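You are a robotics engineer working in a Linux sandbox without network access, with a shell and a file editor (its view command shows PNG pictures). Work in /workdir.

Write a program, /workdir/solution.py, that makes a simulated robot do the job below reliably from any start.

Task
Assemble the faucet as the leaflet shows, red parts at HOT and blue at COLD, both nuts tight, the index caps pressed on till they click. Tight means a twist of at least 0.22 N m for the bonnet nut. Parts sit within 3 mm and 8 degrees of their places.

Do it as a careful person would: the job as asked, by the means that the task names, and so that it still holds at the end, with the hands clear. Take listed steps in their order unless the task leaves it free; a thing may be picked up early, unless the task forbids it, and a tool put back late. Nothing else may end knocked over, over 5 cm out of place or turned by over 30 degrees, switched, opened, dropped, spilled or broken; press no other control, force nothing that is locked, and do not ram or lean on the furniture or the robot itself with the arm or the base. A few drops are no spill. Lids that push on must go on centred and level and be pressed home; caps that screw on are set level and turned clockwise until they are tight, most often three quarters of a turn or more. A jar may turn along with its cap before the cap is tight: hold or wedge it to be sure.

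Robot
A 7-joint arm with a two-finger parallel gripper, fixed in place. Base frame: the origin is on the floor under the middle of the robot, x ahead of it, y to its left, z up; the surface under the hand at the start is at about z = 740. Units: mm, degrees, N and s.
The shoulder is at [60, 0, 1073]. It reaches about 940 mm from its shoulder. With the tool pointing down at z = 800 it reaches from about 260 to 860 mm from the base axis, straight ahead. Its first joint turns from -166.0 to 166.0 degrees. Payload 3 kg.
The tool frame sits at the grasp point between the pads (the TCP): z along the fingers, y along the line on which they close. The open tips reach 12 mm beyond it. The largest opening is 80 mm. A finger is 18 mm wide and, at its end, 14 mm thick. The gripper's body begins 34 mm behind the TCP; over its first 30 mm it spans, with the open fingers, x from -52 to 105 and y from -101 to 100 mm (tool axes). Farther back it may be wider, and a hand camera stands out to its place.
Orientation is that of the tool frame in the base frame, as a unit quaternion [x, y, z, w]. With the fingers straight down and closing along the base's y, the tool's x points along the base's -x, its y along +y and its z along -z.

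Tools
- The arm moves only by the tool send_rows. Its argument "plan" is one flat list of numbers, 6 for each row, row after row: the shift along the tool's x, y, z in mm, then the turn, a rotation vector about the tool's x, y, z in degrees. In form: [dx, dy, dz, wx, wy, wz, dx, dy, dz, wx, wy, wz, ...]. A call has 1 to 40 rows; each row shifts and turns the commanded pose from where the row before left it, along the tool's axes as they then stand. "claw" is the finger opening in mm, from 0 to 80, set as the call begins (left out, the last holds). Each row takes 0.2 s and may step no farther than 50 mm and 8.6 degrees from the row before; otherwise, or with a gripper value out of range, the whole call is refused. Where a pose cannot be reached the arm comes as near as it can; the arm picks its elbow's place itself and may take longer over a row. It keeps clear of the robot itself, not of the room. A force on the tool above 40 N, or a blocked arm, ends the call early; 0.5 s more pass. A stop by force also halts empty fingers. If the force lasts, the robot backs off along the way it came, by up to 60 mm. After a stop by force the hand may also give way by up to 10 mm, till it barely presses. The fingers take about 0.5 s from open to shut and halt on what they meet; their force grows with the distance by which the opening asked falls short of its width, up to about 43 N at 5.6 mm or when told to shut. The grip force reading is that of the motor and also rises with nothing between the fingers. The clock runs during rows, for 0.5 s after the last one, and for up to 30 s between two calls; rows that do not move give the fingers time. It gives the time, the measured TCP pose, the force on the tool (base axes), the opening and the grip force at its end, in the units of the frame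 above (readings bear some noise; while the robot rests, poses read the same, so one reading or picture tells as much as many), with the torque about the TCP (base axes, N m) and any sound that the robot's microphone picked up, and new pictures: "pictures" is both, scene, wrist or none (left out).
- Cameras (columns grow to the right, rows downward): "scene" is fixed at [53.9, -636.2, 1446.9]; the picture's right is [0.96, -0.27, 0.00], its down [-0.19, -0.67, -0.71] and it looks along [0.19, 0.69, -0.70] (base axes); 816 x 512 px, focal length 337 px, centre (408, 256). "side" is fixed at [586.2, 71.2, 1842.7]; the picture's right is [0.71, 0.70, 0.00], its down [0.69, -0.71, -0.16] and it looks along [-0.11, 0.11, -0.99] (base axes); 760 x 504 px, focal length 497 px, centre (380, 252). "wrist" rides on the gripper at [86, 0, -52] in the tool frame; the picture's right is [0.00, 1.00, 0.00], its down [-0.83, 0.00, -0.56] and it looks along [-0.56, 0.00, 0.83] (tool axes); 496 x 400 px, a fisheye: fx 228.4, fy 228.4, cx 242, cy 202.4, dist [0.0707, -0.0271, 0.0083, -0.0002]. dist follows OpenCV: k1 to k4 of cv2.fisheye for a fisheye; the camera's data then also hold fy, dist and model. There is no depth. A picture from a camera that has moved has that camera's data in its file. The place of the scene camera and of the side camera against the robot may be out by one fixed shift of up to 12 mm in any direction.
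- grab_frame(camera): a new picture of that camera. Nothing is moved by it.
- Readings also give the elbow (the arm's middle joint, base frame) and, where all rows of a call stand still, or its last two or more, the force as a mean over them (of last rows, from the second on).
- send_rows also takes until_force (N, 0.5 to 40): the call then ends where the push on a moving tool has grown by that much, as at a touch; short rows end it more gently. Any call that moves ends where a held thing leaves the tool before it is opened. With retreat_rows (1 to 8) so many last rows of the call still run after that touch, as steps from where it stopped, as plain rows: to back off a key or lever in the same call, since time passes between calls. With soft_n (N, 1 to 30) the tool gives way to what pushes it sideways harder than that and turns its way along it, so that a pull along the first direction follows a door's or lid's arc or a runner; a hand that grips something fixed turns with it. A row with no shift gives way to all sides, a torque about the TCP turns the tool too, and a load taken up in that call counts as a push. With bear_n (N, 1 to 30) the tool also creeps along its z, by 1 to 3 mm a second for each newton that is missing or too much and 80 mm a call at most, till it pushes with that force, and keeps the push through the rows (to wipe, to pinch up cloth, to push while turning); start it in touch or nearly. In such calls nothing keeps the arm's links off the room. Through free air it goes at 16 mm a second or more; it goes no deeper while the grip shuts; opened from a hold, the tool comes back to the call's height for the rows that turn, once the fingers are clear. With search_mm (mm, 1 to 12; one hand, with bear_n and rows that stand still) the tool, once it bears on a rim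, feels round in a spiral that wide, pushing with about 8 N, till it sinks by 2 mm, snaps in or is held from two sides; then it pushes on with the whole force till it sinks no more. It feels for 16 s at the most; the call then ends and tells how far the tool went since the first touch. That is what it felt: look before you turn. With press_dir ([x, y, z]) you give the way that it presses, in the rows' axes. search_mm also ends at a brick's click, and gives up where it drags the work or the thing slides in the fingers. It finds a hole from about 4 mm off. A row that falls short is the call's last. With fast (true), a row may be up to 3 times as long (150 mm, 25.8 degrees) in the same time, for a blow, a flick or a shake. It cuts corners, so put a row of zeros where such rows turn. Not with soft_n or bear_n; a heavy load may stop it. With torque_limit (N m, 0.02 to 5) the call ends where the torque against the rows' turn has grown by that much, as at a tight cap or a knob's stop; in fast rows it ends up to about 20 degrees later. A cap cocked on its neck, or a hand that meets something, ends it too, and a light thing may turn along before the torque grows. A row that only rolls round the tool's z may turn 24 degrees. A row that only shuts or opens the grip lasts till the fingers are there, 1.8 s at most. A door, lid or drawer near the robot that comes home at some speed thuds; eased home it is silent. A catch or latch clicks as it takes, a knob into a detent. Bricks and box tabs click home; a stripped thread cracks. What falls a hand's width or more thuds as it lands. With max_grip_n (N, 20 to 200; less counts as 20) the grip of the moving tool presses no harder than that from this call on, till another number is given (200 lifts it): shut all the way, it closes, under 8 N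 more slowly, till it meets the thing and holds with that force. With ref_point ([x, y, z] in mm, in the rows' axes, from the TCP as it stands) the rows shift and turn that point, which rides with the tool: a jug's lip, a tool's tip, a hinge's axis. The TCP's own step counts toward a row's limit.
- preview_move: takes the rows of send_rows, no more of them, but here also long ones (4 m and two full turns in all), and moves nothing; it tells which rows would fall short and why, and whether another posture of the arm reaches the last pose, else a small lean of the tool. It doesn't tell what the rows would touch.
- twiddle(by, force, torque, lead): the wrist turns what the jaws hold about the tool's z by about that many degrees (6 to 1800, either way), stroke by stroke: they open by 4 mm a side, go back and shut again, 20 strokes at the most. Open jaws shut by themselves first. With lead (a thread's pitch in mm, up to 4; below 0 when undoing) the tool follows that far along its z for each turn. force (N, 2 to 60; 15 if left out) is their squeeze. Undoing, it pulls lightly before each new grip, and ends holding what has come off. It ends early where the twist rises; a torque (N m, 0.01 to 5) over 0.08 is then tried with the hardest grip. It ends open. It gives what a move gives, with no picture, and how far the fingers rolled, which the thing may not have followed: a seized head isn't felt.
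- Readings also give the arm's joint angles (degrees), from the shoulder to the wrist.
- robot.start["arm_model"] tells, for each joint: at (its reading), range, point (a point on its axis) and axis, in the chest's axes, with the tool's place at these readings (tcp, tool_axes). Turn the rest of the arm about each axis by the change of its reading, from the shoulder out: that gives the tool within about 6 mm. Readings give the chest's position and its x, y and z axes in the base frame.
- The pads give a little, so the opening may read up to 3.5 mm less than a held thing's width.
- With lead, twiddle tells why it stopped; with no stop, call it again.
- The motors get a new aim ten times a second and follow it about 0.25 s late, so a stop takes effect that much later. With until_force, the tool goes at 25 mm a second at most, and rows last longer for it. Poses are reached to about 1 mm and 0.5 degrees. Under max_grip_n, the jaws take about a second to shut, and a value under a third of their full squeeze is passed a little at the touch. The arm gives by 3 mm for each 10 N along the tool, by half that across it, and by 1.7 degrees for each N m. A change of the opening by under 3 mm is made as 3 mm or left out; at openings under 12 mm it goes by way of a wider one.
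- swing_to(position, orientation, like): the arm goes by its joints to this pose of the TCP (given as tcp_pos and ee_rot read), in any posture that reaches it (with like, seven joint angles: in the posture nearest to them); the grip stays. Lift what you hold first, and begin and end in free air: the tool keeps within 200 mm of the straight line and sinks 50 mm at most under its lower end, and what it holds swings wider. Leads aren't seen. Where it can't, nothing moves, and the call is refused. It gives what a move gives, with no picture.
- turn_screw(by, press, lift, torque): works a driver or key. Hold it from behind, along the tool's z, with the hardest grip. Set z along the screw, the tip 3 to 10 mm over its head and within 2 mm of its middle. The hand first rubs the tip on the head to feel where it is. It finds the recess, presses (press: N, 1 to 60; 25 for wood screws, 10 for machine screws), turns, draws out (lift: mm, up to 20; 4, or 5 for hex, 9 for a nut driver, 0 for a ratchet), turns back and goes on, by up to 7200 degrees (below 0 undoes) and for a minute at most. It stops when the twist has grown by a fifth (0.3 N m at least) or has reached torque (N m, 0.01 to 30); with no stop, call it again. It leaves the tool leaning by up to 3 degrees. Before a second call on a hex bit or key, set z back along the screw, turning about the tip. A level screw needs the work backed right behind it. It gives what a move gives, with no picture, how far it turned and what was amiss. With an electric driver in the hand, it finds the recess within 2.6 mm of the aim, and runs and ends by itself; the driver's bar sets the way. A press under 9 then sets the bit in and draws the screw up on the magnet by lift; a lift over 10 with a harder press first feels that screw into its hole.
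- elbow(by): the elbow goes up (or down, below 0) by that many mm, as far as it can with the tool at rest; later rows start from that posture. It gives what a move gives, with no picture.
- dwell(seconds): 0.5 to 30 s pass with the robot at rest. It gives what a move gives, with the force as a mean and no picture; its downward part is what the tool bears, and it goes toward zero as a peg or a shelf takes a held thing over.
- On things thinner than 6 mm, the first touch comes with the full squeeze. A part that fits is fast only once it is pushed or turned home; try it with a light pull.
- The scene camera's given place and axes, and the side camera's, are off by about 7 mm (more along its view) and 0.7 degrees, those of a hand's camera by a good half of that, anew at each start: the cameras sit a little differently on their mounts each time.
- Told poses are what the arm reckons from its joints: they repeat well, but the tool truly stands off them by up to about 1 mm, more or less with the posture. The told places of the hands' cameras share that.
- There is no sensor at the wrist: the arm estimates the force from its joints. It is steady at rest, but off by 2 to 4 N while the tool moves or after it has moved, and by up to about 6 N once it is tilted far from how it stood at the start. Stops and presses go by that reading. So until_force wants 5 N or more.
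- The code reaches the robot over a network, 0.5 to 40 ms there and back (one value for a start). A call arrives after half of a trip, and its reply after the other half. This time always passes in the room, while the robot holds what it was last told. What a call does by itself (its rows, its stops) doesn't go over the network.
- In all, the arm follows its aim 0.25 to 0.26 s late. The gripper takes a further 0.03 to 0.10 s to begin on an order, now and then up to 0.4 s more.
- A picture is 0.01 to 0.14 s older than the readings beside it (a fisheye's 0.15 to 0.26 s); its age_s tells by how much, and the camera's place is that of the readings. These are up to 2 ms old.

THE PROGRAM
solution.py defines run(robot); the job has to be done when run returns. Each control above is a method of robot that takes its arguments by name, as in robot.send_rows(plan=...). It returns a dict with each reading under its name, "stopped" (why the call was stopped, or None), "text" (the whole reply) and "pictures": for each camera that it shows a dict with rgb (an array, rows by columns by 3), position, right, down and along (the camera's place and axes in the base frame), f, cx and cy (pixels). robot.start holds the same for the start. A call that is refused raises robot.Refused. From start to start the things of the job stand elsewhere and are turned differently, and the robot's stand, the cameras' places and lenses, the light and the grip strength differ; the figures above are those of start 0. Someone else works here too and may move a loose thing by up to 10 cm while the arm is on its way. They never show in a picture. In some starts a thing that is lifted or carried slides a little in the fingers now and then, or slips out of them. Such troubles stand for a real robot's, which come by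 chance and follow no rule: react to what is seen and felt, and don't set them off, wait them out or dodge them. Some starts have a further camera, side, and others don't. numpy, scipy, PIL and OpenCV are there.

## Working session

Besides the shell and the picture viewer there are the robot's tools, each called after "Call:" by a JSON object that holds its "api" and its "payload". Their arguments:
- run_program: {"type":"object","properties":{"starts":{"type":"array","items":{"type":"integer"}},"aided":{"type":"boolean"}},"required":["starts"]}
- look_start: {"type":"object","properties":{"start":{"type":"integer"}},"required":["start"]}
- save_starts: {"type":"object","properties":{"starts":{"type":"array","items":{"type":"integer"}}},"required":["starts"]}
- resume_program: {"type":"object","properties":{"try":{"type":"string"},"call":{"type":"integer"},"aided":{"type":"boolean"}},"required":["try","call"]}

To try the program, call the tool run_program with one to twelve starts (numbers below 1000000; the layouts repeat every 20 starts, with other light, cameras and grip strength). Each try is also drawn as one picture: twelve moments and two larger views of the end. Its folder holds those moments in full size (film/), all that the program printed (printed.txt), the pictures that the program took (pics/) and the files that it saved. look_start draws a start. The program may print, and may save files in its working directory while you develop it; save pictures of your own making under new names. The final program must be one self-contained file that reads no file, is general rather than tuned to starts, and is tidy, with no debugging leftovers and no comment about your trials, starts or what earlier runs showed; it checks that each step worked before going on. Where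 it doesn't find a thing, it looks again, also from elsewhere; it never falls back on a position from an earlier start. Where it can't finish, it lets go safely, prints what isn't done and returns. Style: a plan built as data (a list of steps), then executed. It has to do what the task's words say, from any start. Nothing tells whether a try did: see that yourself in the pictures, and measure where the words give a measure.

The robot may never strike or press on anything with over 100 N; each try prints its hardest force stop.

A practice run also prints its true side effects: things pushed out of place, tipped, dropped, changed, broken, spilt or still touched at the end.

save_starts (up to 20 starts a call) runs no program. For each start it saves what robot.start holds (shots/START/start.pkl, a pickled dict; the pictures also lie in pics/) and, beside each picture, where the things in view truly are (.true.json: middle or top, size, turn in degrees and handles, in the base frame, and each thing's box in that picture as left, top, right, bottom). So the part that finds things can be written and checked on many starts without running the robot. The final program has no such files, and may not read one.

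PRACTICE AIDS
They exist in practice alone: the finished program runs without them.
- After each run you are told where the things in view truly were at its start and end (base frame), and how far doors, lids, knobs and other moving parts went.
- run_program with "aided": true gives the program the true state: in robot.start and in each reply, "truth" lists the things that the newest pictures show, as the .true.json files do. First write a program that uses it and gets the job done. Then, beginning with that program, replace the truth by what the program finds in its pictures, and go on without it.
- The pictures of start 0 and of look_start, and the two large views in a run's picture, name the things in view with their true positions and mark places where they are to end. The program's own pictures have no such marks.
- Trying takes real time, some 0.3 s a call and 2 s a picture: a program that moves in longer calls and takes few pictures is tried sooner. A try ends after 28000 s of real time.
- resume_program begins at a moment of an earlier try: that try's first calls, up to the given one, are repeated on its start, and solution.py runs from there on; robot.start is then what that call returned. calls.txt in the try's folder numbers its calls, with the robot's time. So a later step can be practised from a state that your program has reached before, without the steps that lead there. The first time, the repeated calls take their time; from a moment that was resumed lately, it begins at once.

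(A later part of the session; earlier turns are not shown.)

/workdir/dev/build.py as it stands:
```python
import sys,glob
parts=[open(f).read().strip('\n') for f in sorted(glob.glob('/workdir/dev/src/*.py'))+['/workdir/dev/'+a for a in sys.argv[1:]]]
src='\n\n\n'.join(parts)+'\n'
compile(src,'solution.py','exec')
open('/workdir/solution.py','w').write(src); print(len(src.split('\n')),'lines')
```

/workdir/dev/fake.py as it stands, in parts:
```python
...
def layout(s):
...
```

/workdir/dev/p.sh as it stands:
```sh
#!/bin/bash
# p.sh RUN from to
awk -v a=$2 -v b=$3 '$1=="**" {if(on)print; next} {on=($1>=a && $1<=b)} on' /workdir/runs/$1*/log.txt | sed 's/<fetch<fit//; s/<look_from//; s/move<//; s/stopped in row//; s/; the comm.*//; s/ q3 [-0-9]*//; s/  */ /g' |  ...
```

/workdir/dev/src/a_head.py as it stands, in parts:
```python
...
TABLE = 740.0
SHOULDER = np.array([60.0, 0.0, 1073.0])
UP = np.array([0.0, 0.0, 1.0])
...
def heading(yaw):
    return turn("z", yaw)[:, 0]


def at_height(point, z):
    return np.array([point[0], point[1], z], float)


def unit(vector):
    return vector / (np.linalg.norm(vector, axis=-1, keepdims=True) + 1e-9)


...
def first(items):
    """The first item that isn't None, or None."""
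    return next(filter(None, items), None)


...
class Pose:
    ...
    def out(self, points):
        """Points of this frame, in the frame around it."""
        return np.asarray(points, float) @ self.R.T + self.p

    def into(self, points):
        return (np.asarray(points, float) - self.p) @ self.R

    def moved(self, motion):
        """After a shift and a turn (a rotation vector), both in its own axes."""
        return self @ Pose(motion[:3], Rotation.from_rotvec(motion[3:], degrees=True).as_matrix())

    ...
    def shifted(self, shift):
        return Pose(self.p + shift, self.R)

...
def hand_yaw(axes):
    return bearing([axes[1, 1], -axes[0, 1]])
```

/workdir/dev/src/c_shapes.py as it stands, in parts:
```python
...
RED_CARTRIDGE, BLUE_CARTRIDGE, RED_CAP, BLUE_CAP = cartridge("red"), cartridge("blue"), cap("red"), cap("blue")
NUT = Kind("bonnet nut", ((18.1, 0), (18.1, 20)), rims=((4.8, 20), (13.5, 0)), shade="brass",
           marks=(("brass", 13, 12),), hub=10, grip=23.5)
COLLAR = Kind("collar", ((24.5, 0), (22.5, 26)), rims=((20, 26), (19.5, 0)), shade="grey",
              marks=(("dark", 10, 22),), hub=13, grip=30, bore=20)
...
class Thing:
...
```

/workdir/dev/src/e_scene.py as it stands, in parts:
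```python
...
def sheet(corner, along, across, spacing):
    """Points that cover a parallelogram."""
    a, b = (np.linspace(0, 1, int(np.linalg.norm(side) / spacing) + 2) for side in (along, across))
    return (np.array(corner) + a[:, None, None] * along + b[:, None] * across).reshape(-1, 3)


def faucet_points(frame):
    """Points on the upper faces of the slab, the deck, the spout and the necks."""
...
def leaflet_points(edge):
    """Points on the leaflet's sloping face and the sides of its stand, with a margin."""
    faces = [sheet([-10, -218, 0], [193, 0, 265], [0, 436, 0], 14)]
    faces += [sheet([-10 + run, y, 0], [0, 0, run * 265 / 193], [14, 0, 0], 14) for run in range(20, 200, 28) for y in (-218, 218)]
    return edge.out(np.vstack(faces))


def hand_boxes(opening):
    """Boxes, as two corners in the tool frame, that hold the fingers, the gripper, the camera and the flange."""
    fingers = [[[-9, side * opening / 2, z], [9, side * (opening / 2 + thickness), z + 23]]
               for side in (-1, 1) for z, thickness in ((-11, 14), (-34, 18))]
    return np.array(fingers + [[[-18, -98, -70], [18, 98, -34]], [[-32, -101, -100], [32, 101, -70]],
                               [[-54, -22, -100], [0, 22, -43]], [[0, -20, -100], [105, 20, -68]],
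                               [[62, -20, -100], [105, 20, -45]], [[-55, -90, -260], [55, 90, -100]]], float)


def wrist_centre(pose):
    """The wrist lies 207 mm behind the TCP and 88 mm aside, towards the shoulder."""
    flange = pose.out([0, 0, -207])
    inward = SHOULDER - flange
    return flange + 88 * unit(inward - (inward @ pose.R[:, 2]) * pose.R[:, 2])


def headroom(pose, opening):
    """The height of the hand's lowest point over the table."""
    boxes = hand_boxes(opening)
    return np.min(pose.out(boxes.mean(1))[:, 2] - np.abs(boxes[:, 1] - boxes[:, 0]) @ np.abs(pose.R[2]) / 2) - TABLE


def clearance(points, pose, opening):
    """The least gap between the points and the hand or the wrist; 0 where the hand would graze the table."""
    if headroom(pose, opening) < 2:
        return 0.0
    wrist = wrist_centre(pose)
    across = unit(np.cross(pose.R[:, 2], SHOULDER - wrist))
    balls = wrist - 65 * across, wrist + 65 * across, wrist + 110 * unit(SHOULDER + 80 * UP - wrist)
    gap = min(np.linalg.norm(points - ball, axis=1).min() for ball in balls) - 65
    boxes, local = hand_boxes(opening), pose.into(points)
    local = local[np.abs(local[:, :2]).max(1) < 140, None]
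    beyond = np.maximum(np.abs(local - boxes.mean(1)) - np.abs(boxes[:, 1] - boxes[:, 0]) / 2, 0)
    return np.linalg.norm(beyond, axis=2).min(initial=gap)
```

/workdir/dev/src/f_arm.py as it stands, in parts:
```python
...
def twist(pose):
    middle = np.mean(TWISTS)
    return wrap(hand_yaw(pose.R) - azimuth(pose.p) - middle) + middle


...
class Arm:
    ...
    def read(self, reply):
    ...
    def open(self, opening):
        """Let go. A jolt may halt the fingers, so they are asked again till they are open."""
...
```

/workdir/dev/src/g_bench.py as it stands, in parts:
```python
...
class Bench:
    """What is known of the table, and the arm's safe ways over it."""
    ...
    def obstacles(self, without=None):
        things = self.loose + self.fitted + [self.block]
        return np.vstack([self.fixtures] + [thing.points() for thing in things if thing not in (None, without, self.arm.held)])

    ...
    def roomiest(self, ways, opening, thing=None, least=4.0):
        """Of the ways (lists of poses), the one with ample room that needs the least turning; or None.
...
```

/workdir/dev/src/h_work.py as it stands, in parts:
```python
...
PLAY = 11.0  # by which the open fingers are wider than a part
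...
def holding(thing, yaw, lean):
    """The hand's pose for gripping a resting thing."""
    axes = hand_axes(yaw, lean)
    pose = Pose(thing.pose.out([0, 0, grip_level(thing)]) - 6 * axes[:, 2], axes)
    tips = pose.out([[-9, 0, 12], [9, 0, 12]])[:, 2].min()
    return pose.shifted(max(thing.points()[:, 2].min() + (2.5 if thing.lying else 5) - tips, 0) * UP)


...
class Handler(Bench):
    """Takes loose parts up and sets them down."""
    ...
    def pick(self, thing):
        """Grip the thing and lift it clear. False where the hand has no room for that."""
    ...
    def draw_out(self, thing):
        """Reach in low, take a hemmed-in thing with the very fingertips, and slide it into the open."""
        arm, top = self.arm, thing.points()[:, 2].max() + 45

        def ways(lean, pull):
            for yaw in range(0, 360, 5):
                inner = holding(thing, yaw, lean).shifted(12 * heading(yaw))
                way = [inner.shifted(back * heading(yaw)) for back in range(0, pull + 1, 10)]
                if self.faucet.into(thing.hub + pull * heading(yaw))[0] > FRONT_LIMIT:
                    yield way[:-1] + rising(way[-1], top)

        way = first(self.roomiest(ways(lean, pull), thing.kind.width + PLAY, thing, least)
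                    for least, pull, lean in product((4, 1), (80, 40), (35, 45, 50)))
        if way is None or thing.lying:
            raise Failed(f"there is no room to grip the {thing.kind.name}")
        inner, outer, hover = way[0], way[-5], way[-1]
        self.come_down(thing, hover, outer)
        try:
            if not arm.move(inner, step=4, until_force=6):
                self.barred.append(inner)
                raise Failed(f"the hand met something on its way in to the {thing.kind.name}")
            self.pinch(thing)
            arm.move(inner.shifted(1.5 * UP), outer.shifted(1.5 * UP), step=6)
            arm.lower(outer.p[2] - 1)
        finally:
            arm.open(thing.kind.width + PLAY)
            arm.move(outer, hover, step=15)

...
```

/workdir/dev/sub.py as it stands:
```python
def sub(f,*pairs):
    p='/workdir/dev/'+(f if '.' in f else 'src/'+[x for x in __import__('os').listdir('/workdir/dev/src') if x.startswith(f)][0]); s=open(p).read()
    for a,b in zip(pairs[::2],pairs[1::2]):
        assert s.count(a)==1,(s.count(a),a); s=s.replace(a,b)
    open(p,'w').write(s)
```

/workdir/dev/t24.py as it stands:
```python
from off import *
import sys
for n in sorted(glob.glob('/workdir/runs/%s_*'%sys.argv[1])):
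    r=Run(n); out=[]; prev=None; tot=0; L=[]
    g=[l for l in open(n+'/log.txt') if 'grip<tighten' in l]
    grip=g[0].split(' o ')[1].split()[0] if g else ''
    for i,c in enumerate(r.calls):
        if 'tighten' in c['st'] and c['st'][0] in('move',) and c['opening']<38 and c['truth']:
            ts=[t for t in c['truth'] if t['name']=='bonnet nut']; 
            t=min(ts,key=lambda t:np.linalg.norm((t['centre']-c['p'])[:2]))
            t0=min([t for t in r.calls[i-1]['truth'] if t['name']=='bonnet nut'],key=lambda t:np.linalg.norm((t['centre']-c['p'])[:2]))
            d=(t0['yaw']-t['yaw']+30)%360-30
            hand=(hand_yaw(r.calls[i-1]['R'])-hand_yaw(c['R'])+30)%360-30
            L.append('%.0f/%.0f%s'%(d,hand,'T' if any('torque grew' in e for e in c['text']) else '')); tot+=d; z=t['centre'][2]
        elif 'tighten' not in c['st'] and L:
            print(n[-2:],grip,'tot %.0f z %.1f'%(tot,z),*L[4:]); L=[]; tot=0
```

```bash
cd /workdir/dev && python - <<'E'
from sub import sub
s=open('src/e_scene.py').read()
i=s.index('def headroom')
s=s[:i]+'''def headroom(pose, opening):
    """The height of the hand's or the wrist's lowest point over the table."""
    centres, halves = hand_boxes(opening)
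    return min(*(pose.out(centres)[:, 2] - halves @ np.abs(pose.R[2])), wrist_centre(pose)[2] - 80) - TABLE


def clearance(points, pose, opening):
    """The least gap between the points and the hand or the wrist; the table must not be grazed at all."""
    if headroom(pose, opening) < 2:
        return -np.inf
    wrist = wrist_centre(pose)
    across = unit(np.cross(pose.R[:, 2], SHOULDER - wrist))
    balls = wrist - 65 * across, wrist + 65 * across, wrist + 110 * unit(SHOULDER + 80 * UP - wrist)
    gap = min(np.linalg.norm(points - ball, axis=1).min() for ball in balls) - 65
    (centres, halves), local = hand_boxes(opening), pose.into(points)
    beyond = np.abs(local[np.abs(local[:, :2]).max(1) < 140, None] - centres) - halves
    return np.min(np.linalg.norm(np.maximum(beyond, 0), axis=2) + np.minimum(beyond.max(2), 0), initial=gap)
'''
open('src/e_scene.py','w').write(s)
sub('e','"""Boxes, as two corners in the tool frame, that hold the fingers, the gripper, the camera and the flange."""',
'"""Centres and half sizes, in the tool frame, of boxes round the fingers, the gripper, the camera and the flange."""',
'''    return np.array(fingers + [[[-18, -98, -70], [18, 98, -34]], [[-32, -101, -100], [32, 101, -70]],
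                               [[-54, -22, -100], [0, 22, -43]], [[0, -20, -100], [105, 20, -68]],
                               [[62, -20, -100], [105, 20, -45]], [[-55, -90, -260], [55, 90, -100]]], float)
''','''    corners = np.array(fingers + [[[-18, -98, -70], [18, 98, -34]], [[-32, -101, -100], [32, 101, -70]],
                                  [[-54, -22, -100], [0, 22, -43]], [[0, -20, -100], [105, 20, -68]],
                                  [[62, -20, -100], [105, 20, -45]], [[-55, -90, -260], [55, 90, -100]]])
    return corners.mean(1), np.ptp(corners, axis=1) / 2
''')
sub('h','''        def ways(lean, pull):
            for yaw in range(0, 360, 5):
                inner = holding(thing, yaw, lean).shifted(12 * heading(yaw))''','''        def ways(pull):
            for yaw, lean in product(range(0, 360, 3), (35, 42, 48)):
                inner = holding(thing, yaw, lean).shifted(thing.kind.width / 3.6 * heading(yaw))''',
'''        way = first(self.roomiest(ways(lean, pull), thing.kind.width + PLAY, thing, least)
                    for least, pull, lean in product((4, 1), (80, 40), (35, 45, 50)))''',
'''        way = first(self.roomiest(ways(pull), thing.kind.width + PLAY, thing, least)
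                    for least, pull in product((4, -8), (80, 40)))''')
E
cat > t26.py <<'E'
from fake import *
import time
class Stop(Exception): pass
def cd(self,thing,hover,goal): raise Stop(goal,hover)
Handler.come_down=cd
rm=Bench.roomiest
def rm2(self,*a,**k):
    self.last=rm(self,*a,**k); return self.last
Bench.roomiest=rm2
def true_leaf(edge):
    faces = [sheet([0, -210, 0], [193, 0, 265], [0, 420, 0], 4)]+[sheet([run, y, 0], [0, 0, run * 265 / 193], [4, 0, 0], 4) for run in range(4, 190, 8) for y in (-210, 210)]
    return edge.out(np.vstack(faces))
for s,kind in((3,NUT),(12,COLLAR),(13,COLLAR)):
  for back,yaw in ((0,0),(3,1),(6,0),(6,-1),(10,1),(10,-1)) if s==3 else ((6,0),):
    w=layout(s); tl=true_leaf(w.leaflet); w.leaflet=w.leaflet.moved(np.array([back,0,0,0,0,yaw])); w.fixtures=np.vstack([faucet_points(w.faucet),leaflet_points(w.leaflet)])
    w.loose=[t for t in w.loose if 'cart' not in t.kind.name and (kind is NUT or t.kind is not NUT)]
    w.fitted=[Thing(k,Pose(at_height(w.faucet.out([0,y,0]),787))) for y in(-51,51) for k in (RED_CARTRIDGE,)]
    for th in [t for t in w.loose if t.kind is kind]:
        t0=time.time()
        try:
            if w.pick(th): pass
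        except Stop: continue
        try: w.draw_out(th)
        except Stop as e:
            way=w.last; pts=w.obstacles(th); op=kind.width+PLAY
            print(s,back,yaw,'lean %.0f yaw %.0f tw %.0f pull %d gap %.1f true leaf %.1f head %.1f reach %.0f'%(180-way[0].tilt,hand_yaw(way[0].R),twist(way[0]),(len(way)-5)*10,min(clearance(pts,p,op) for p in way),min(clearance(tl,p,op) for p in way),headroom(way[0],op),np.linalg.norm(wrist_centre(way[0])-SHOULDER)),'%.1fs'%(time.time()-t0))
        except Failed as e: print(s,back,e)
E
python t26.py
```

```text
3 0 0 lean 48 yaw 156 tw 139 pull 80 gap -2.5 true leaf 7.0 head 6.8 reach 711 0.5s
3 3 1 lean 48 yaw 156 tw 139 pull 80 gap -3.2 true leaf 7.0 head 6.8 reach 711 0.5s
3 6 0 lean 48 yaw 156 tw 139 pull 80 gap 1.6 true leaf 7.0 head 6.8 reach 711 0.6s
3 6 -1 lean 48 yaw 156 tw 139 pull 80 gap 4.5 true leaf 7.0 head 6.8 reach 711 0.2s
3 10 1 lean 48 yaw 156 tw 139 pull 80 gap 1.6 true leaf 7.0 head 6.8 reach 711 0.6s
3 10 -1 lean 48 yaw 156 tw 139 pull 80 gap 4.7 true leaf 7.0 head 6.8 reach 711 0.2s
12 6 0 lean 48 yaw 120 tw 153 pull 80 gap 16.5 true leaf 413.7 head 13.3 reach 366 1.5s
13 6 0 lean 48 yaw -129 tw 188 pull 80 gap 11.1 true leaf 429.7 head 13.3 reach 406 1.1s
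```

```bash
cd /workdir/dev && python build.py log.py
```

```text
1308 lines
```

Call:
{"api": "run_program", "payload": {"starts": [83,92,93,87,91,95,96,97,99,84], "aided": true}}

```text
start 83: the program ran to its end; ended at 626 s after 341 calls; force stops 0; side effects: none; picture: runs/025_start83/film.png
truly, at the start (base frame, mm): red valve cartridge middle [720.0, 337.0, 772.0], turned 168.0 degrees; chrome collar middle [532.0, 441.0, 753.0], turned -144.0 degrees; acrylic knob middle [567.0, 45.0, 757.0], turned 9.0 degrees; blue valve cartridge middle [587.0, 318.0, 772.0], turned 22.0 degrees; chrome collar middle [660.0, 247.0, 753.0], turned 159.0 degrees; acrylic knob middle [550.0, -264.0, 757.0], turned -22.0 degrees; lift rod middle [626.0, -132.0, 790.0], turned -81.0 degrees; bonnet nut middle [746.0, 452.0, 750.0], turned 30.0 degrees; red index cap middle [557.0, -176.0, 747.0], turned -73.0 degrees; bonnet nut middle [902.0, 251.0, 750.0], turned -91.0 degrees; blue index cap middle [744.0, -143.0, 747.0], turned 80.0 degrees
truly, at the end (base frame, mm): red valve cartridge middle [690.0, 142.0, 819.0], turned 148.0 degrees; chrome collar middle [691.0, 39.0, 800.0], turned 176.0 degrees; acrylic knob middle [690.0, 141.0, 832.0], turned -90.0 degrees; blue valve cartridge middle [690.0, 39.0, 819.0], turned -5.0 degrees; chrome collar middle [691.0, 142.0, 800.0], turned 148.0 degrees; acrylic knob middle [691.0, 39.0, 832.0], turned 18.0 degrees; lift rod middle [710.0, 92.0, 810.0], turned -60.0 degrees; bonnet nut middle [690.0, 39.0, 805.0], turned 20.0 degrees; red index cap middle [690.0, 141.0, 853.0], turned -43.0 degrees; bonnet nut middle [690.0, 141.0, 805.0], turned -170.0 degrees; blue index cap middle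 [690.0, 39.0, 852.0], turned 110.0 degrees; rod block middle [625.0, -131.0, 755.0], turned -81.0 degrees; leaflet middle [904.0, -9.0, 873.0], turned -93.0 degrees
[48] feel_down<insert<fit [688.7  37.4 837.6] search: [-2.1, -2.0, 0.2]|stopped in row 2: it sank and bears again, or is held from two s
[66] fit the bonnet nut at HOT: the bonnet nut is no longer where it was
[334] SLIDE move<travel<look_from held lift rod off [0.7 0.6 0.2] tilt 2/2 was [ 0.6  0.6 -0.1] -1

start 92: the program ran to its end; ended at 530 s after 293 calls; force stops 0; side effects: none; picture: runs/025_start92/film.png
truly, at the start (base frame, mm): red valve cartridge middle [545.0, -91.0, 772.0], turned 56.0 degrees; chrome collar middle [625.0, -104.0, 753.0], turned -93.0 degrees; acrylic knob middle [175.0, -535.0, 757.0], turned -124.0 degrees; blue valve cartridge middle [502.0, -505.0, 772.0], turned -30.0 degrees; chrome collar middle [492.0, -293.0, 753.0], turned -85.0 degrees; acrylic knob middle [356.0, -683.0, 757.0], turned 160.0 degrees; lift rod middle [314.0, -539.0, 790.0], turned -146.0 degrees; bonnet nut middle [705.0, -153.0, 750.0], turned 142.0 degrees; red index cap middle [236.0, -435.0, 747.0], turned -168.0 degrees; bonnet nut middle [781.0, -176.0, 750.0], turned -167.0 degrees; blue index cap middle [339.0, -452.0, 747.0], turned 176.0 degrees; rod block middle [313.0, -537.0, 755.0], turned -146.0 degrees
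truly, at the end (base frame, mm): red valve cartridge middle [553.0, -353.0, 819.0], turned 26.0 degrees; chrome collar middle [480.0, -424.0, 800.0], turned -133.0 degrees; acrylic knob middle [480.0, -425.0, 832.0], turned -84.0 degrees; blue valve cartridge middle [480.0, -425.0, 819.0], turned -29.0 degrees; chrome collar middle [553.0, -354.0, 800.0], turned -94.0 degrees; acrylic knob middle [553.0, -353.0, 832.0], turned -160.0 degrees; lift rod middle [531.0, -404.0, 810.0], turned -116.0 degrees; bonnet nut middle [552.0, -353.0, 805.0], turned 104.0 degrees; red index cap middle [553.0, -353.0, 852.0], turned -138.0 degrees; bonnet nut middle [480.0, -425.0, 805.0], turned 133.0 degrees; blue index cap middle [480.0, -425.0, 852.0], turned -174.0 degrees; rod block middle [313.0, -537.0, 755.0], turned -146.0 degrees; leaflet middle [760.0, -532.0, 873.0], turned -127.0 degrees
[262] feel_down<insert<fit [ 479.4 -425.   861.8] search: [-0.5, 0.1, -4.6]|stopped in row 2: it sank and bears again, or is held from two s

start 93: the program ran to its end; ended at 375 s after 181 calls; force stops 1, the hardest at 40 N; side effects: none; picture: runs/025_start93/film.png
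truly, at the start (base frame, mm): red valve cartridge middle [274.0, 611.0, 772.0], turned -92.0 degrees; chrome collar middle [367.0, 456.0, 753.0], turned -4.0 degrees; acrylic knob middle [635.0, 321.0, 757.0], turned 171.0 degrees; blue valve cartridge middle [495.0, 590.0, 772.0], turned -98.0 degrees; chrome collar middle [471.0, 387.0, 753.0], turned 24.0 degrees; acrylic knob middle [780.0, 338.0, 757.0], turned -149.0 degrees; lift rod middle [758.0, 245.0, 790.0], turned -76.0 degrees; bonnet nut middle [250.0, 502.0, 750.0], turned -88.0 degrees; red index cap middle [569.0, 171.0, 747.0], turned -168.0 degrees; bonnet nut middle [478.0, 660.0, 750.0], turned 65.0 degrees; blue index cap middle [544.0, 315.0, 747.0], turned 59.0 degrees
truly, at the end (base frame, mm): red valve cartridge middle [459.0, 516.0, 819.0], turned -112.0 degrees; chrome collar middle [367.0, 456.0, 753.0], turned -4.0 degrees; acrylic knob middle [635.0, 321.0, 757.0], turned 171.0 degrees; blue valve cartridge middle [531.0, 445.0, 819.0], turned -109.0 degrees; chrome collar middle [467.0, 391.0, 753.0], turned 14.0 degrees; acrylic knob middle [780.0, 338.0, 757.0], turned -149.0 degrees; lift rod middle [758.0, 245.0, 790.0], turned -76.0 degrees; bonnet nut middle [531.0, 445.0, 805.0], turned -138.0 degrees; red index cap middle [569.0, 171.0, 747.0], turned -168.0 degrees; bonnet nut middle [459.0, 517.0, 805.0], turned 54.0 degrees; blue index cap middle [544.0, 315.0, 747.0], turned 59.0 degrees
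[154] draw_out<fetch<fit [453.8 366.9 779.4] stopped in row 1: the force on the tool passed its limit at 40 N (the readings are from af
[157] fit the collar at HOT: the fingers did not close on the collar
[166] fit the collar at HOT: the hand met something on its way in to the collar
[175] fit the collar at HOT: the hand met something on its way in to the collar
[178] fit the collar at HOT: there is no room to grip the collar
[180] fit the collar at HOT: there is no room to grip the collar
[180] Not done: fit the collar at HOT; fit the collar at COLD; fit the knob at HOT; fit the knob at COLD; fit the red cap at HOT; press the red cap at HOT; fit the blue cap at COLD; press the blue cap at COLD; fit the lift rod at centre

start 87: the program ran to its end; ended at 544 s after 306 calls; force stops 0; side effects: none; picture: runs/025_start87/film.png
truly, at the start (base frame, mm): red valve cartridge middle [542.0, 660.0, 772.0], turned -96.0 degrees; chrome collar middle [297.0, 434.0, 753.0], turned -173.0 degrees; acrylic knob middle [512.0, 175.0, 757.0], turned -11.0 degrees; blue valve cartridge middle [403.0, 333.0, 772.0], turned -17.0 degrees; chrome collar middle [427.0, 413.0, 753.0], turned 166.0 degrees; acrylic knob middle [664.0, 204.0, 757.0], turned -163.0 degrees; lift rod middle [714.0, -28.0, 790.0], turned -28.0 degrees; bonnet nut middle [420.0, 506.0, 750.0], turned -147.0 degrees; red index cap middle [695.0, 96.0, 747.0], turned 97.0 degrees; bonnet nut middle [520.0, 576.0, 750.0], turned -143.0 degrees; blue index cap middle [604.0, 104.0, 747.0], turned -4.0 degrees; rod block middle [713.0, -29.0, 755.0], turned -28.0 degrees
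truly, at the end (base frame, mm): red valve cartridge middle [530.0, 376.0, 819.0], turned -155.0 degrees; chrome collar middle [603.0, 303.0, 800.0], turned 158.0 degrees; acrylic knob middle [602.0, 304.0, 832.0], turned -20.0 degrees; blue valve cartridge middle [602.0, 303.0, 819.0], turned -37.0 degrees; chrome collar middle [530.0, 375.0, 800.0], turned 157.0 degrees; acrylic knob middle [530.0, 376.0, 832.0], turned -153.0 degrees; lift rod middle [577.0, 353.0, 810.0], turned 62.0 degrees; bonnet nut middle [530.0, 375.0, 805.0], turned -177.0 degrees; red index cap middle [530.0, 376.0, 853.0], turned 127.0 degrees; bonnet nut middle [602.0, 303.0, 805.0], turned -88.0 degrees; blue index cap middle [602.0, 303.0, 853.0], turned 14.0 degrees; leaflet middle [775.0, 411.0, 873.0], turned -39.0 degrees
[252] pick<fetch<fit [604.2 103.1 803.8] stopped in row 3: the held thing left the tool
[252] fit the blue cap at COLD: the blue cap slipped out of the fingers
[266] feel_down<insert<fit [601.7 303.3 863.5] search: [-0.7, -1.4, -4.2]|stopped in row 2: it sank and bears again, or is held from two 
[286] fit the lift rod at centre: the hand met something on its way down to the lift rod

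start 91: the program ran to its end; ended at 579 s after 324 calls; force stops 0; side effects: none; picture: runs/025_start91/film.png
truly, at the start (base frame, mm): red valve cartridge middle [436.0, 464.0, 772.0], turned 119.0 degrees; chrome collar middle [488.0, 209.0, 753.0], turned -137.0 degrees; acrylic knob middle [654.0, -89.0, 757.0], turned -19.0 degrees; blue valve cartridge middle [587.0, 397.0, 772.0], turned 177.0 degrees; chrome collar middle [515.0, 45.0, 753.0], turned -72.0 degrees; acrylic knob middle [726.0, 86.0, 757.0], turned -2.0 degrees; lift rod middle [518.0, -304.0, 790.0], turned -80.0 degrees; bonnet nut middle [713.0, 290.0, 750.0], turned 164.0 degrees; red index cap middle [455.0, -131.0, 747.0], turned 81.0 degrees; bonnet nut middle [623.0, 303.0, 750.0], turned 62.0 degrees; blue index cap middle [500.0, -59.0, 747.0], turned -128.0 degrees; rod block middle [516.0, -304.0, 755.0], turned -80.0 degrees
truly, at the end (base frame, mm): red valve cartridge middle [640.0, 141.0, 819.0], turned 79.0 degrees; chrome collar middle [640.0, 39.0, 800.0], turned -158.0 degrees; acrylic knob middle [640.0, 141.0, 832.0], turned 0.0 degrees; blue valve cartridge middle [640.0, 39.0, 819.0], turned 147.0 degrees; chrome collar middle [641.0, 141.0, 800.0], turned -62.0 degrees; acrylic knob middle [640.0, 39.0, 832.0], turned -92.0 degrees; lift rod middle [658.0, 90.0, 810.0], turned -39.0 degrees; bonnet nut middle [640.0, 141.0, 805.0], turned 122.0 degrees; red index cap middle [640.0, 140.0, 853.0], turned 111.0 degrees; bonnet nut middle [640.0, 39.0, 805.0], turned 12.0 degrees; blue index cap middle [640.0, 39.0, 852.0], turned -118.0 degrees; leaflet middle [920.0, 75.0, 873.0], turned -81.0 degrees
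[263] feel_down<insert<fit [640.  140.  863.5] search: [-1.1, -1.1, -4.0]|stopped in row 2: it sank and bears again, or is held from two 
[287] feel_down<insert<fit [639.2  38.4 863.5] search: [-1.1, -0.3, -3.4]|stopped in row 2: it sank and bears again, or is held from two

start 95: the program ran to its end; ended at 495 s after 273 calls; force stops 0; side effects: none; picture: runs/025_start95/film.png
truly, at the start (base frame, mm): red valve cartridge middle [478.0, 258.0, 772.0], turned -128.0 degrees; chrome collar middle [615.0, 363.0, 753.0], turned 162.0 degrees; acrylic knob middle [517.0, 50.0, 757.0], turned -75.0 degrees; blue valve cartridge middle [721.0, 135.0, 772.0], turned -16.0 degrees; chrome collar middle [455.0, 493.0, 753.0], turned -90.0 degrees; acrylic knob middle [625.0, -288.0, 757.0], turned 32.0 degrees; lift rod middle [625.0, -111.0, 790.0], turned -55.0 degrees; bonnet nut middle [499.0, 343.0, 750.0], turned -1.0 degrees; red index cap middle [503.0, -180.0, 747.0], turned -18.0 degrees; bonnet nut middle [538.0, 241.0, 750.0], turned 81.0 degrees; blue index cap middle [428.0, 134.0, 747.0], turned 113.0 degrees
truly, at the end (base frame, mm): red valve cartridge middle [640.0, 191.0, 819.0], turned -148.0 degrees; chrome collar middle [640.0, 191.0, 800.0], turned 142.0 degrees; acrylic knob middle [641.0, 191.0, 832.0], turned -55.0 degrees; blue valve cartridge middle [640.0, 89.0, 819.0], turned 54.0 degrees; chrome collar middle [640.0, 88.0, 800.0], turned -130.0 degrees; acrylic knob middle [640.0, 89.0, 832.0], turned 83.0 degrees; lift rod middle [658.0, 142.0, 810.0], turned -35.0 degrees; bonnet nut middle [640.0, 89.0, 805.0], turned -55.0 degrees; red index cap middle [640.0, 191.0, 852.0], turned 22.0 degrees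; bonnet nut middle [640.0, 191.0, 805.0], turned 166.0 degrees; blue index cap middle [640.0, 89.0, 853.0], turned 124.0 degrees; rod block middle [623.0, -111.0, 755.0], turned -55.0 degrees; leaflet middle [900.0, 114.0, 873.0], turned -81.0 degrees

start 96: the program ran to its end; ended at 624 s after 341 calls; force stops 0; side effects: none; picture: runs/025_start96/film.png
truly, at the start (base frame, mm): red valve cartridge middle [513.0, 493.0, 772.0], turned -7.0 degrees; chrome collar middle [421.0, 471.0, 753.0], turned -82.0 degrees; acrylic knob middle [503.0, 227.0, 757.0], turned 169.0 degrees; blue valve cartridge middle [688.0, 174.0, 772.0], turned 1.0 degrees; chrome collar middle [462.0, 98.0, 753.0], turned 75.0 degrees; acrylic knob middle [687.0, 89.0, 757.0], turned -152.0 degrees; lift rod middle [585.0, -171.0, 790.0], turned -113.0 degrees; bonnet nut middle [647.0, 421.0, 750.0], turned -11.0 degrees; red index cap middle [420.0, 8.0, 747.0], turned -50.0 degrees; bonnet nut middle [575.0, 382.0, 750.0], turned 24.0 degrees; blue index cap middle [577.0, -96.0, 747.0], turned 170.0 degrees
truly, at the end (base frame, mm): red valve cartridge middle [647.0, 317.0, 750.0], turned 6.0 degrees; chrome collar middle [590.0, 89.0, 800.0], turned -132.0 degrees; acrylic knob middle [594.0, 192.0, 832.0], turned 119.0 degrees; blue valve cartridge middle [590.0, 89.0, 819.0], turned -15.0 degrees; chrome collar middle [591.0, 191.0, 800.0], turned -26.0 degrees; acrylic knob middle [590.0, 89.0, 832.0], turned 138.0 degrees; lift rod middle [585.0, -171.0, 790.0], turned -113.0 degrees; bonnet nut middle [590.0, 89.0, 805.0], turned -67.0 degrees; red index cap middle [593.0, 192.0, 851.0], turned -30.0 degrees; bonnet nut middle [590.0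, 191.0, 805.0], turned 5.0 degrees; blue index cap middle [577.0, -96.0, 747.0], turned 170.0 degrees; leaflet middle [849.0, 205.0, 873.0], turned -87.0 degrees; rod block middle [584.0, -170.0, 755.0], turned -113.0 degrees
[25] SLIDE move<lift<pick held red cartridge off [-0.3  0.2 23.7] tilt 0/-0 was [-0.2 -0.3 -0. ] -0
[26] SLIDE move<travel<look_from held red cartridge off [-12.3  -0.2  21.8] tilt 24/24 was [-0.3  0.2 23.7] -0
[29] SLIDE move<lower<insert held red cartridge off [-14.7   0.6  20.3] tilt 29/29 was [-13.4   0.2  20.8] 26
[31] SLIDE feel_down<insert<fit held red cartridge off [-29.9  -0.3  -1.4] tilt 83/80 was [-15.6   0.4  19.1] 31
[31] feel_down<insert<fit [591.7 182.9 818.6] search: [0.4, -8.2, -37.0]|stopped in row 2: it sank and bears again, or is held from two 
[48] SLIDE feel_down<insert<fit held blue cartridge off [-1.9 -0.3 -0.9] tilt 6/5 was [ 0.4 -0.6 -0.4] -0
[48] feel_down<insert<fit [588.4  85.2 837.5] search: [-1.9, -4.8, 0.4]|stopped in row 2: it sank and bears again, or is held from two s
[55] fit the bonnet nut at HOT: the bonnet nut is no longer where it was
[71] pick<fetch<fit [496.6 332.  807.7] stopped in row 3: the held thing left the tool
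[71] fit the bonnet nut at HOT: the bonnet nut slipped out of the fingers
[299] press the red cap at HOT: the red cap did not click home
[309] press the red cap at HOT: the red cap did not click home
[319] press the red cap at HOT: the red cap did not click home
[330] press the red cap at HOT: the red cap did not click home
[340] press the red cap at HOT: the red cap did not click home
[340] Not done: press the red cap at HOT; fit the blue cap at COLD; press the blue cap at COLD; fit the lift rod at centre

start 97: the program ran to its end; ended at 605 s after 341 calls; force stops 0; side effects: none; picture: runs/025_start97/film.png
truly, at the start (base frame, mm): red valve cartridge middle [97.0, 818.0, 772.0], turned 100.0 degrees; chrome collar middle [122.0, 443.0, 753.0], turned -138.0 degrees; acrylic knob middle [340.0, 641.0, 757.0], turned 141.0 degrees; blue valve cartridge middle [452.0, 425.0, 772.0], turned -141.0 degrees; chrome collar middle [191.0, 405.0, 753.0], turned -58.0 degrees; acrylic knob middle [573.0, 333.0, 757.0], turned -89.0 degrees; lift rod middle [455.0, 318.0, 790.0], turned -40.0 degrees; bonnet nut middle [224.0, 809.0, 750.0], turned -86.0 degrees; red index cap middle [390.0, 196.0, 747.0], turned -145.0 degrees; bonnet nut middle [193.0, 712.0, 750.0], turned -179.0 degrees; blue index cap middle [307.0, 368.0, 747.0], turned 13.0 degrees; rod block middle [453.0, 317.0, 755.0], turned -40.0 degrees; leaflet middle [543.0, 688.0, 873.0], turned -35.0 degrees
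truly, at the end (base frame, mm): red valve cartridge middle [283.0, 553.0, 819.0], turned 89.0 degrees; chrome collar middle [355.0, 481.0, 800.0], turned -158.0 degrees; acrylic knob middle [283.0, 553.0, 832.0], turned -99.0 degrees; blue valve cartridge middle [355.0, 481.0, 819.0], turned -131.0 degrees; chrome collar middle [283.0, 553.0, 800.0], turned -80.0 degrees; acrylic knob middle [355.0, 480.0, 832.0], turned -99.0 degrees; lift rod middle [334.0, 529.0, 810.0], turned -30.0 degrees; bonnet nut middle [282.0, 552.0, 805.0], turned -137.0 degrees; red index cap middle [283.0, 553.0, 852.0], turned -116.0 degrees; bonnet nut middle [354.0, 480.0, 805.0], turned 143.0 degrees; blue index cap middle [355.0, 481.0, 853.0], turned 22.0 degrees; rod block middle [455.0, 318.0, 755.0], turned -40.0 degrees; leaflet middle [543.0, 688.0, 873.0], turned -35.0 degrees
[68] pick<fetch<fit [193.1 712.  807.6] stopped in row 3: the held thing left the tool
[68] fit the bonnet nut at HOT: the bonnet nut slipped out of the fingers
[69] find<fetch<fit [193.1 711.2 825. ] stopped in row 1: the held thing left the tool
[69] fit the bonnet nut at HOT: the arm was stopped on its way
[87] fit the bonnet nut at HOT: the hand met something on its way down to the bonnet nut
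[93] fit the bonnet nut at HOT: the hand met something on its way down to the bonnet nut
[253] pick<fetch<fit [572.7 332.1 806.9] stopped in row 3: the held thing left the tool
[253] fit the knob at COLD: the knob slipped out of the fingers

start 99: the program ran to its end; ended at 483 s after 276 calls; force stops 0; side effects: none; picture: runs/025_start99/film.png
truly, at the start (base frame, mm): red valve cartridge middle [337.0, 734.0, 772.0], turned 107.0 degrees; chrome collar middle [98.0, 760.0, 753.0], turned 62.0 degrees; acrylic knob middle [329.0, 342.0, 757.0], turned 78.0 degrees; blue valve cartridge middle [166.0, 634.0, 772.0], turned -55.0 degrees; chrome collar middle [25.0, 685.0, 753.0], turned -39.0 degrees; acrylic knob middle [233.0, 454.0, 757.0], turned 24.0 degrees; lift rod middle [453.0, 397.0, 790.0], turned -63.0 degrees; bonnet nut middle [-6.0, 755.0, 750.0], turned -27.0 degrees; red index cap middle [415.0, 249.0, 747.0], turned 79.0 degrees; bonnet nut middle [210.0, 769.0, 750.0], turned -24.0 degrees; blue index cap middle [430.0, 461.0, 747.0], turned -75.0 degrees; rod block middle [451.0, 397.0, 755.0], turned -63.0 degrees
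truly, at the end (base frame, mm): red valve cartridge middle [282.0, 623.0, 819.0], turned 106.0 degrees; chrome collar middle [282.0, 623.0, 800.0], turned 43.0 degrees; acrylic knob middle [354.0, 552.0, 832.0], turned 98.0 degrees; chrome collar middle [353.0, 550.0, 800.0], turned -68.0 degrees; acrylic knob middle [282.0, 623.0, 832.0], turned -46.0 degrees; lift rod middle [330.0, 600.0, 811.0], turned -24.0 degrees; bonnet nut middle [354.0, 551.0, 805.0], turned -76.0 degrees; red index cap middle [282.0, 623.0, 852.0], turned 109.0 degrees; bonnet nut middle [282.0, 623.0, 805.0], turned -55.0 degrees; blue index cap middle [354.0, 551.0, 852.0], turned -85.0 degrees; rod block middle [453.0, 397.0, 755.0], turned -63.0 degrees; leaflet middle [537.0, 767.0, 873.0], turned -51.0 degrees

start 84: the program ran to its end; ended at 517 s after 289 calls; force stops 0; side effects: none; picture: runs/025_start84/film.png
truly, at the start (base frame, mm): red valve cartridge middle [640.0, 279.0, 772.0], turned 28.0 degrees; chrome collar middle [681.0, 209.0, 753.0], turned -132.0 degrees; acrylic knob middle [591.0, 20.0, 757.0], turned 59.0 degrees; blue valve cartridge middle [894.0, 308.0, 772.0], turned 81.0 degrees; chrome collar middle [571.0, 138.0, 753.0], turned 115.0 degrees; acrylic knob middle [674.0, -179.0, 757.0], turned -24.0 degrees; lift rod middle [739.0, -352.0, 790.0], turned -115.0 degrees; bonnet nut middle [678.0, 356.0, 750.0], turned -40.0 degrees; red index cap middle [590.0, -147.0, 747.0], turned -50.0 degrees; bonnet nut middle [769.0, 289.0, 750.0], turned 9.0 degrees; blue index cap middle [625.0, -59.0, 747.0], turned 98.0 degrees
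truly, at the end (base frame, mm): red valve cartridge middle [740.0, 91.0, 819.0], turned 8.0 degrees; chrome collar middle [740.0, 90.0, 800.0], turned -143.0 degrees; acrylic knob middle [741.0, 91.0, 832.0], turned -12.0 degrees; blue valve cartridge middle [740.0, -11.0, 819.0], turned -20.0 degrees; chrome collar middle [740.0, -11.0, 800.0], turned 105.0 degrees; acrylic knob middle [741.0, -10.0, 832.0], turned -14.0 degrees; lift rod middle [760.0, 42.0, 810.0], turned -54.0 degrees; bonnet nut middle [740.0, -11.0, 805.0], turned -90.0 degrees; red index cap middle [740.0, 91.0, 852.0], turned -30.0 degrees; bonnet nut middle [740.0, 91.0, 805.0], turned -22.0 degrees; blue index cap middle [740.0, -11.0, 852.0], turned 107.0 degrees; leaflet middle [969.0, -49.0, 873.0], turned -90.0 degrees
[235] feel_down<insert<fit [740.2  90.9 864.3] search: [-1.0, -0.8, -3.6]|stopped in row 2: it sank and bears again, or is held from two
```

```bash
cd /workdir/dev && sed -i 's/s\/<fetch<fit\/\/;/s\/<fetch<fit\/\/; s\/<fit\/\/;/' p.sh && echo "--83"; ./p.sh 025_start83 42 50; echo "--96"; ./p.sh 025_start96 22 33;  ./p.sh 025_start96 44 49; echo "--97"; ./p.sh 025_start97 67 97 150; echo "--87"; ./p.sh 025_start87 283 293 150
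```

```text
--83
42 66.6 lift<pick [588.2 317.3 835.6] tw 69 ln 0 o 7.2/38 F [-1.1 0.5 -2.4] Tz -0.24 held blue cartridge off [-0.4 0.2 0.4] tilt 0/-0 
43 69.7 travel<insert [691.2 39.2 866.7] tw 66 ln 0 o 7.2/38 F [ 0.3 0.9 -0.7] Tz -0.18 held blue cartridge off [-0.5 0.1 0.5] tilt 0/-0 
44 70.4 look<insert [690.8 39.4 866.3] tw 67 ln 0 o 7.2/38 F [-0.2 1.2 -1.4] Tz -0.18 held blue cartridge off [-1.4 0. 0.1] tilt 0/-0 
45 71.2 insert [690.9 39.8 860. ] tw 67 ln 0 o 7.2/38 F [-1.4 1. 1.2] Tz -0.11 held blue cartridge off [-0.9 -0. -0.2] tilt 0/-0 
46 73.3 lower<insert [690.7 39.6 849.5] tw 67 ln 0 o 7.2/38 F [-0.1 -0.8 2.8] Tz 0.18 held blue cartridge off [-1.2 -0.1 0.3] tilt 0/-0 8: touch
47 75.2 lower<insert [691. 39.2 849.2] tw 67 ln 0 o 7.2/38 F [-1.9 -0.1 2.1] Tz 0.18 held blue cartridge off [-0.2 0.9 0. ] tilt 0/-0 7: touch
48 82.6 feel_down<insert [688.7 37.4 837.6] tw 67 ln 1 o 7.2/38 F [-0.7 1.3 1.2] Tz -0.05 held blue cartridge off [-1.1 0.2 0.4] tilt 3/2 the tool went since the first touch: [-2.1, -2.0, 0.2]| 2: it 
49 83.7 open<let_go [688.7 37.4 837.6] tw 67 ln 1 o 19.1/0 F [-0.5 1.7 0.2] Tz -0.05 
50 84.8 let_go [688.1 37.3 884.2] tw 67 ln 1 o 19.1/0 F [ 0.6 1.4 -0.4] Tz -0.02 
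--96
22 42.0 lower<come_down<pick [511.8 492.6 789.7] tw 83 ln 0 o 19.5/0 F [-1.2 2. 0. ] Tz 0.03 
23 43.4 shut<pinch<pick [512.7 492.9 789.8] tw 83 ln 0 o 7.3/40 F [-1.8 1.4 0.3] Tz -0.02 
24 44.1 look<pick [512.7 492.9 789.8] tw 83 ln 0 o 7.3/40 F [-1.8 1.3 0.4] Tz -0.02 held red cartridge off [-0.2 -0.3 -0. ] tilt 0/-0 
25 45.3 lift<pick [512.3 492.2 834.5] tw 83 ln 0 o 6.6/40 F [-0.2 0.5 -1.2] Tz 0.01 held red cartridge off [-0.3 0.2 23.7] tilt 0/-0 
26 48.5 travel<insert [589.9 193.2 865.6] tw 80 ln 0 o 6.6/40 F [-0.4 0.2 0.1] Tz 0.02 held red cartridge off [-12.3 -0.2 21.8] tilt 24/24 
27 50.0 look<insert [590.6 192.1 865.5] tw 80 ln 0 o 6.6/40 F [0.2 0.6 0.5] Tz 0.04 held red cartridge off [-12.5 0.5 20.7] tilt 24/24 
28 50.8 insert [590.4 192. 859.5] tw 80 ln 0 o 6.6/41 F [-1. 2.2 0.1] Tz -0.04 held red cartridge off [-13.4 0.2 20.8] tilt 26/26 
29 52.3 lower<insert [590.9 190.8 857. ] tw 80 ln 0 o 6.6/40 F [-1.1 1. 0. ] Tz -0.09 held red cartridge off [-14.7 0.6 20.3] tilt 29/29 5: touch
30 54.2 lower<insert [591.2 191. 855.9] tw 80 ln 0 o 6.6/40 F [-1.2 -0.9 0.2] Tz -0.07 held red cartridge off [-15.6 0.4 19.1] tilt 31/31 7: touch
31 64.2 feel_down<insert [591.7 182.9 818.6] tw 81 ln 3 o 6.6/40 F [-1.5 2. 2. ] Tz 0.06 held red cartridge off [-29.9 -0.3 -1.4] tilt 83/80 the tool went since the first touch: [0.4, -8.2, -37.0]| 2:
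32 65.5 open<let_go [591.7 182.9 818.6] tw 81 ln 3 o 18.5/0 F [-1.2 1.5 1.2] Tz 0.05 
33 66.9 let_go [592.3 182.6 885. ] tw 81 ln 4 o 18.5/0 F [-0.3 1.6 -0.5] Tz 0.00 
44 81.6 look<insert [590.5 89.3 866.2] tw 80 ln 0 o 7.3/40 F [-0.3 0.9 -2. ] Tz 0.01 held blue cartridge off [ 0.2 -0.5 -0.2] tilt 0/-0 
45 82.4 insert [590.8 89.7 860. ] tw 80 ln 0 o 7.3/40 F [-0.9 1.7 -2.5] Tz 0.04 held blue cartridge off [ 0.4 -0.1 -0.4] tilt 0/-0 
46 84.5 lower<insert [590.4 89.7 849.1] tw 80 ln 0 o 7.3/40 F [-0.9 1.8 -0.7] Tz 0.03 held blue cartridge off [ 0.4 -0.5 -0.3] tilt 0/-0 8: touch
47 86.2 lower<insert [590.3 89.7 849. ] tw 80 ln 0 o 7.3/40 F [-1.1 1.8 0. ] Tz 0.06 held blue cartridge off [ 0.4 -0.6 -0.4] tilt 0/-0 6: touch
48 93.8 feel_down<insert [588.4 85.2 837.5] tw 81 ln 1 o 7.3/40 F [ 0.5 2. -1.5] Tz -0.01 held blue cartridge off [-1.9 -0.3 -0.9] tilt 6/5 the tool went since the first touch: [-1.9, -4.8, 0.4]| 2: i
49 95.1 open<let_go [588.5 85.2 837.5] tw 81 ln 1 o 19.1/0 F [-0.2 1.3 -2.1] Tz 0.00 
--97
67 111.3 look<pick [194.2 712.3 763.4] tw 71 ln 0 o 35.8/41 F [-0.6 -1.4 -0.4] Tz -0.08 held bonnet nut off [-1. -0. 0.] tilt 0/0 
68 112.8 lift<pick [193.1 712. 807.6] tw 71 ln 0 o 0.0/30 F [-0.1 -0.8 0.9] Tz -0.01 held bonnet nut off [ -3.9 -19.4 44.2] tilt 0/0 3: the held thing
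** fit the bonnet nut at HOT: the bonnet nut slipped out of the fingers
69 113.6 travel<look_at<measure<find [193.1 711.2 825. ] tw 71 ln 0 o 0.0/30 F [-0.2 -0.6 0. ] Tz 0.04 1: the held thing left the tool
** fit the bonnet nut at HOT: the arm was stopped on its way
70 116.0 travel<look_at<measure<find [143. 781.7 876.3] tw 116 ln 0 o 0.0/30 F [ 0.5 -0.2 0.1] Tz -0.02 
71 116.7 look<look_at<measure<find [142.8 781.8 876.4] tw 116 ln 0 o 0.0/30 F [ 0.1 -0.5 0.4] Tz -0.03 
72 120.0 travel<come_down<pick [223. 808.4 792.3] tw 141 ln 15 o 47.2/0 F [0.1 0.6 0.8] Tz -0.03 
73 121.5 look<come_down<pick [223. 808.4 792.4] tw 141 ln 15 o 47.2/0 F [0.1 0.7 0.8] Tz -0.03 
74 123.7 lower<come_down<pick [222.8 808.7 763. ] tw 141 ln 15 o 47.2/0 F [1.3 0.1 1.1] Tz 0.04 
75 125.0 shut<pinch<pick [222.7 808.7 762.9] tw 141 ln 15 o 35.6/42 F [ 1. -0.1 0.8] Tz 0.00 
76 125.7 look<pick [222.8 808.8 762.9] tw 141 ln 15 o 35.6/42 F [ 1. -0.1 0.8] Tz 0.00 held bonnet nut off [ 0.1 -0.1 0. ] tilt 0/-0 
77 126.9 lift<pick [223.7 808.6 807.8] tw 141 ln 15 o 35.6/42 F [ 0. -0.3 -1.1] Tz -0.04 held bonnet nut off [-0.4 -0.9 -0.2] tilt 0/-0 
78 130.4 travel<set_down [183.7 694.5 787.5] tw 80 ln 15 o 35.6/42 F [-0.3 0.3 -0.2] Tz -0.13 held bonnet nut off [-1. 0.4 -0.7] tilt 0/-0 
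79 133.0 lower<set_down [183.9 695.2 773.5] tw 80 ln 15 o 35.6/42 F [ 0.3 -0.9 0.9] Tz 0.09 held bonnet nut off [-0.4 -0.1 -0.5] tilt 0/-0 10: touch
80 134.3 open<let_go<set_down [184.5 694.5 773.7] tw 80 ln 15 o 47.6/0 F [1. 0. 1.3] Tz 0.02 
81 135.8 let_go<set_down [184.1 693.8 854.8] tw 80 ln 15 o 47.6/0 F [-0.3 0.5 0. ] Tz -0.06 
82 137.1 travel<look_at<measure<find [100.4 713.5 876.8] tw 83 ln 0 o 47.6/0 F [-0.5 -0.6 0.8] Tz -0.08 
83 137.8 look<look_at<measure<find [100.9 713.3 876.6] tw 83 ln 0 o 47.6/0 F [-0.2 -0.5 0.5] Tz -0.08 
84 140.2 travel<come_down<pick [186.2 695.2 792.7] tw 81 ln 0 o 47.6/0 F [-0.1 0.7 1. ] Tz -0.11 
85 140.9 look<come_down<pick [185.9 694.4 792. ] tw 81 ln 0 o 47.6/0 F [0.4 0.2 0.8] Tz -0.08 
86 143.0 lower<come_down<pick [185.8 694.9 771.9] tw 81 ln 0 o 47.6/0 F [-0.3 -0.7 1.2] Tz 0.07 7: touch
87 143.7 come_down<pick [185.4 694.7 791.7] tw 81 ln 0 o 47.6/0 F [ 0.9 0.5 -0.1] Tz -0.11 
** fit the bonnet nut at HOT: the hand met something on its way down to the bonnet nut
88 145.3 travel<look_at<measure<find [100.3 712.7 876.9] tw 83 ln 0 o 47.6/0 F [ 0.7 -0.3 0.2] Tz -0.04 
89 146.0 look<look_at<measure<find [100.1 712.8 876.8] tw 83 ln 0 o 47.6/0 F [ 0.3 -0.2 -0.8] Tz -0.01 
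90 149.1 travel<come_down<pick [185.3 694.9 792.6] tw 50 ln 0 o 47.6/0 F [ 0.5 -0.5 -0.8] Tz -0.03 
91 149.8 look<come_down<pick [185.6 694.5 792.1] tw 50 ln 0 o 47.6/0 F [ 0.6 -0.3 -1.1] Tz 0.00 
92 151.9 lower<come_down<pick [186. 696.2 771.8] tw 50 ln 0 o 47.6/0 F [ 0. -0.7 1.1] Tz 0.02 8: touch
93 152.7 come_down<pick [185.9 694. 791.5] tw 50 ln 0 o 47.6/0 F [-0.4 0.8 -0.6] Tz 0.09 
** fit the bonnet nut at HOT: the hand met something on its way down to the bonnet nut
94 154.6 travel<look_at<measure<find [132. 763.1 876.5] tw 45 ln 0 o 47.6/0 F [-0.5 -0.8 0.5] Tz 0.02 
95 155.3 look<look_at<measure<find [132. 763.1 876.5] tw 45 ln 0 o 47.6/0 F [-0.8 -0.7 0.8] Tz 0.02 
96 158.2 travel<come_down<pick [185.8 694.9 792.5] tw 20 ln 0 o 47.6/0 F [-0.6 0.1 0.3] Tz -0.12 
97 158.9 look<come_down<pick [186. 694.8 792.4] tw 20 ln 0 o 47.6/0 F [-0.2 0.1 0.4] Tz -0.13 
--87
283 506.4 travel<come_down<pick [715.7 -27.1 868.5] tw 82 ln 0 o 25.1/0 F [ 2.4 1.1 -0.5] Tz 0.13 
284 507.1 look<come_down<pick [715.7 -26.8 868.2] tw 82 ln 0 o 25.1/0 F [ 1. 0.3 -1.6] Tz 0.09 
285 509.7 lower<come_down<pick [715.5 -26.9 836.8] tw 82 ln 0 o 25.1/0 F [-1.7 1.5 0.1] Tz -0.01 10: touch
286 510.4 come_down<pick [715. -27.1 867.4] tw 82 ln 0 o 25.1/0 F [-2.5 1.6 -1.6] Tz -0.02 
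** fit the lift rod at centre: the hand met something on its way down to the lift rod
287 512.1 travel<look_at<measure<find [724.6 59.4 881.1] tw 75 ln 0 o 25.1/0 F [-3.4 2.6 0.6] Tz -0.05 
288 513.6 look<look_at<measure<find [725. 60.3 881.5] tw 75 ln 0 o 25.1/0 F [-3.2 2.1 0.7] Tz -0.10 
289 516.5 travel<look_at<look_round<measure<find [695.9 -63.2 881.3] tw 76 ln 0 o 25.1/0 F [-3.2 1.1 -2.3] Tz -0.02 
290 518.0 look<look_at<look_round<measure<find [695. -65. 881.1] tw 76 ln 0 o 25.1/0 F [-2.1 1.4 -2.2] Tz 0.06 
291 520.2 travel<look_at<look_round<measure<find [672. -28.6 881.3] tw 13 ln 0 o 25.1/0 F [-2.1 -0.7 -2. ] Tz -0.07 
292 520.9 look<look_at<look_round<measure<find [672. -28.4 881.3] tw 13 ln 0 o 25.1/0 F [-0.8 -0.2 -1.2] Tz -0.08 
293 522.6 travel<come_down<pick [715.6 -26.9 867.2] tw 53 ln 0 o 25.1/0 F [-1.9 0.7 -0.1] Tz 0.00 
```

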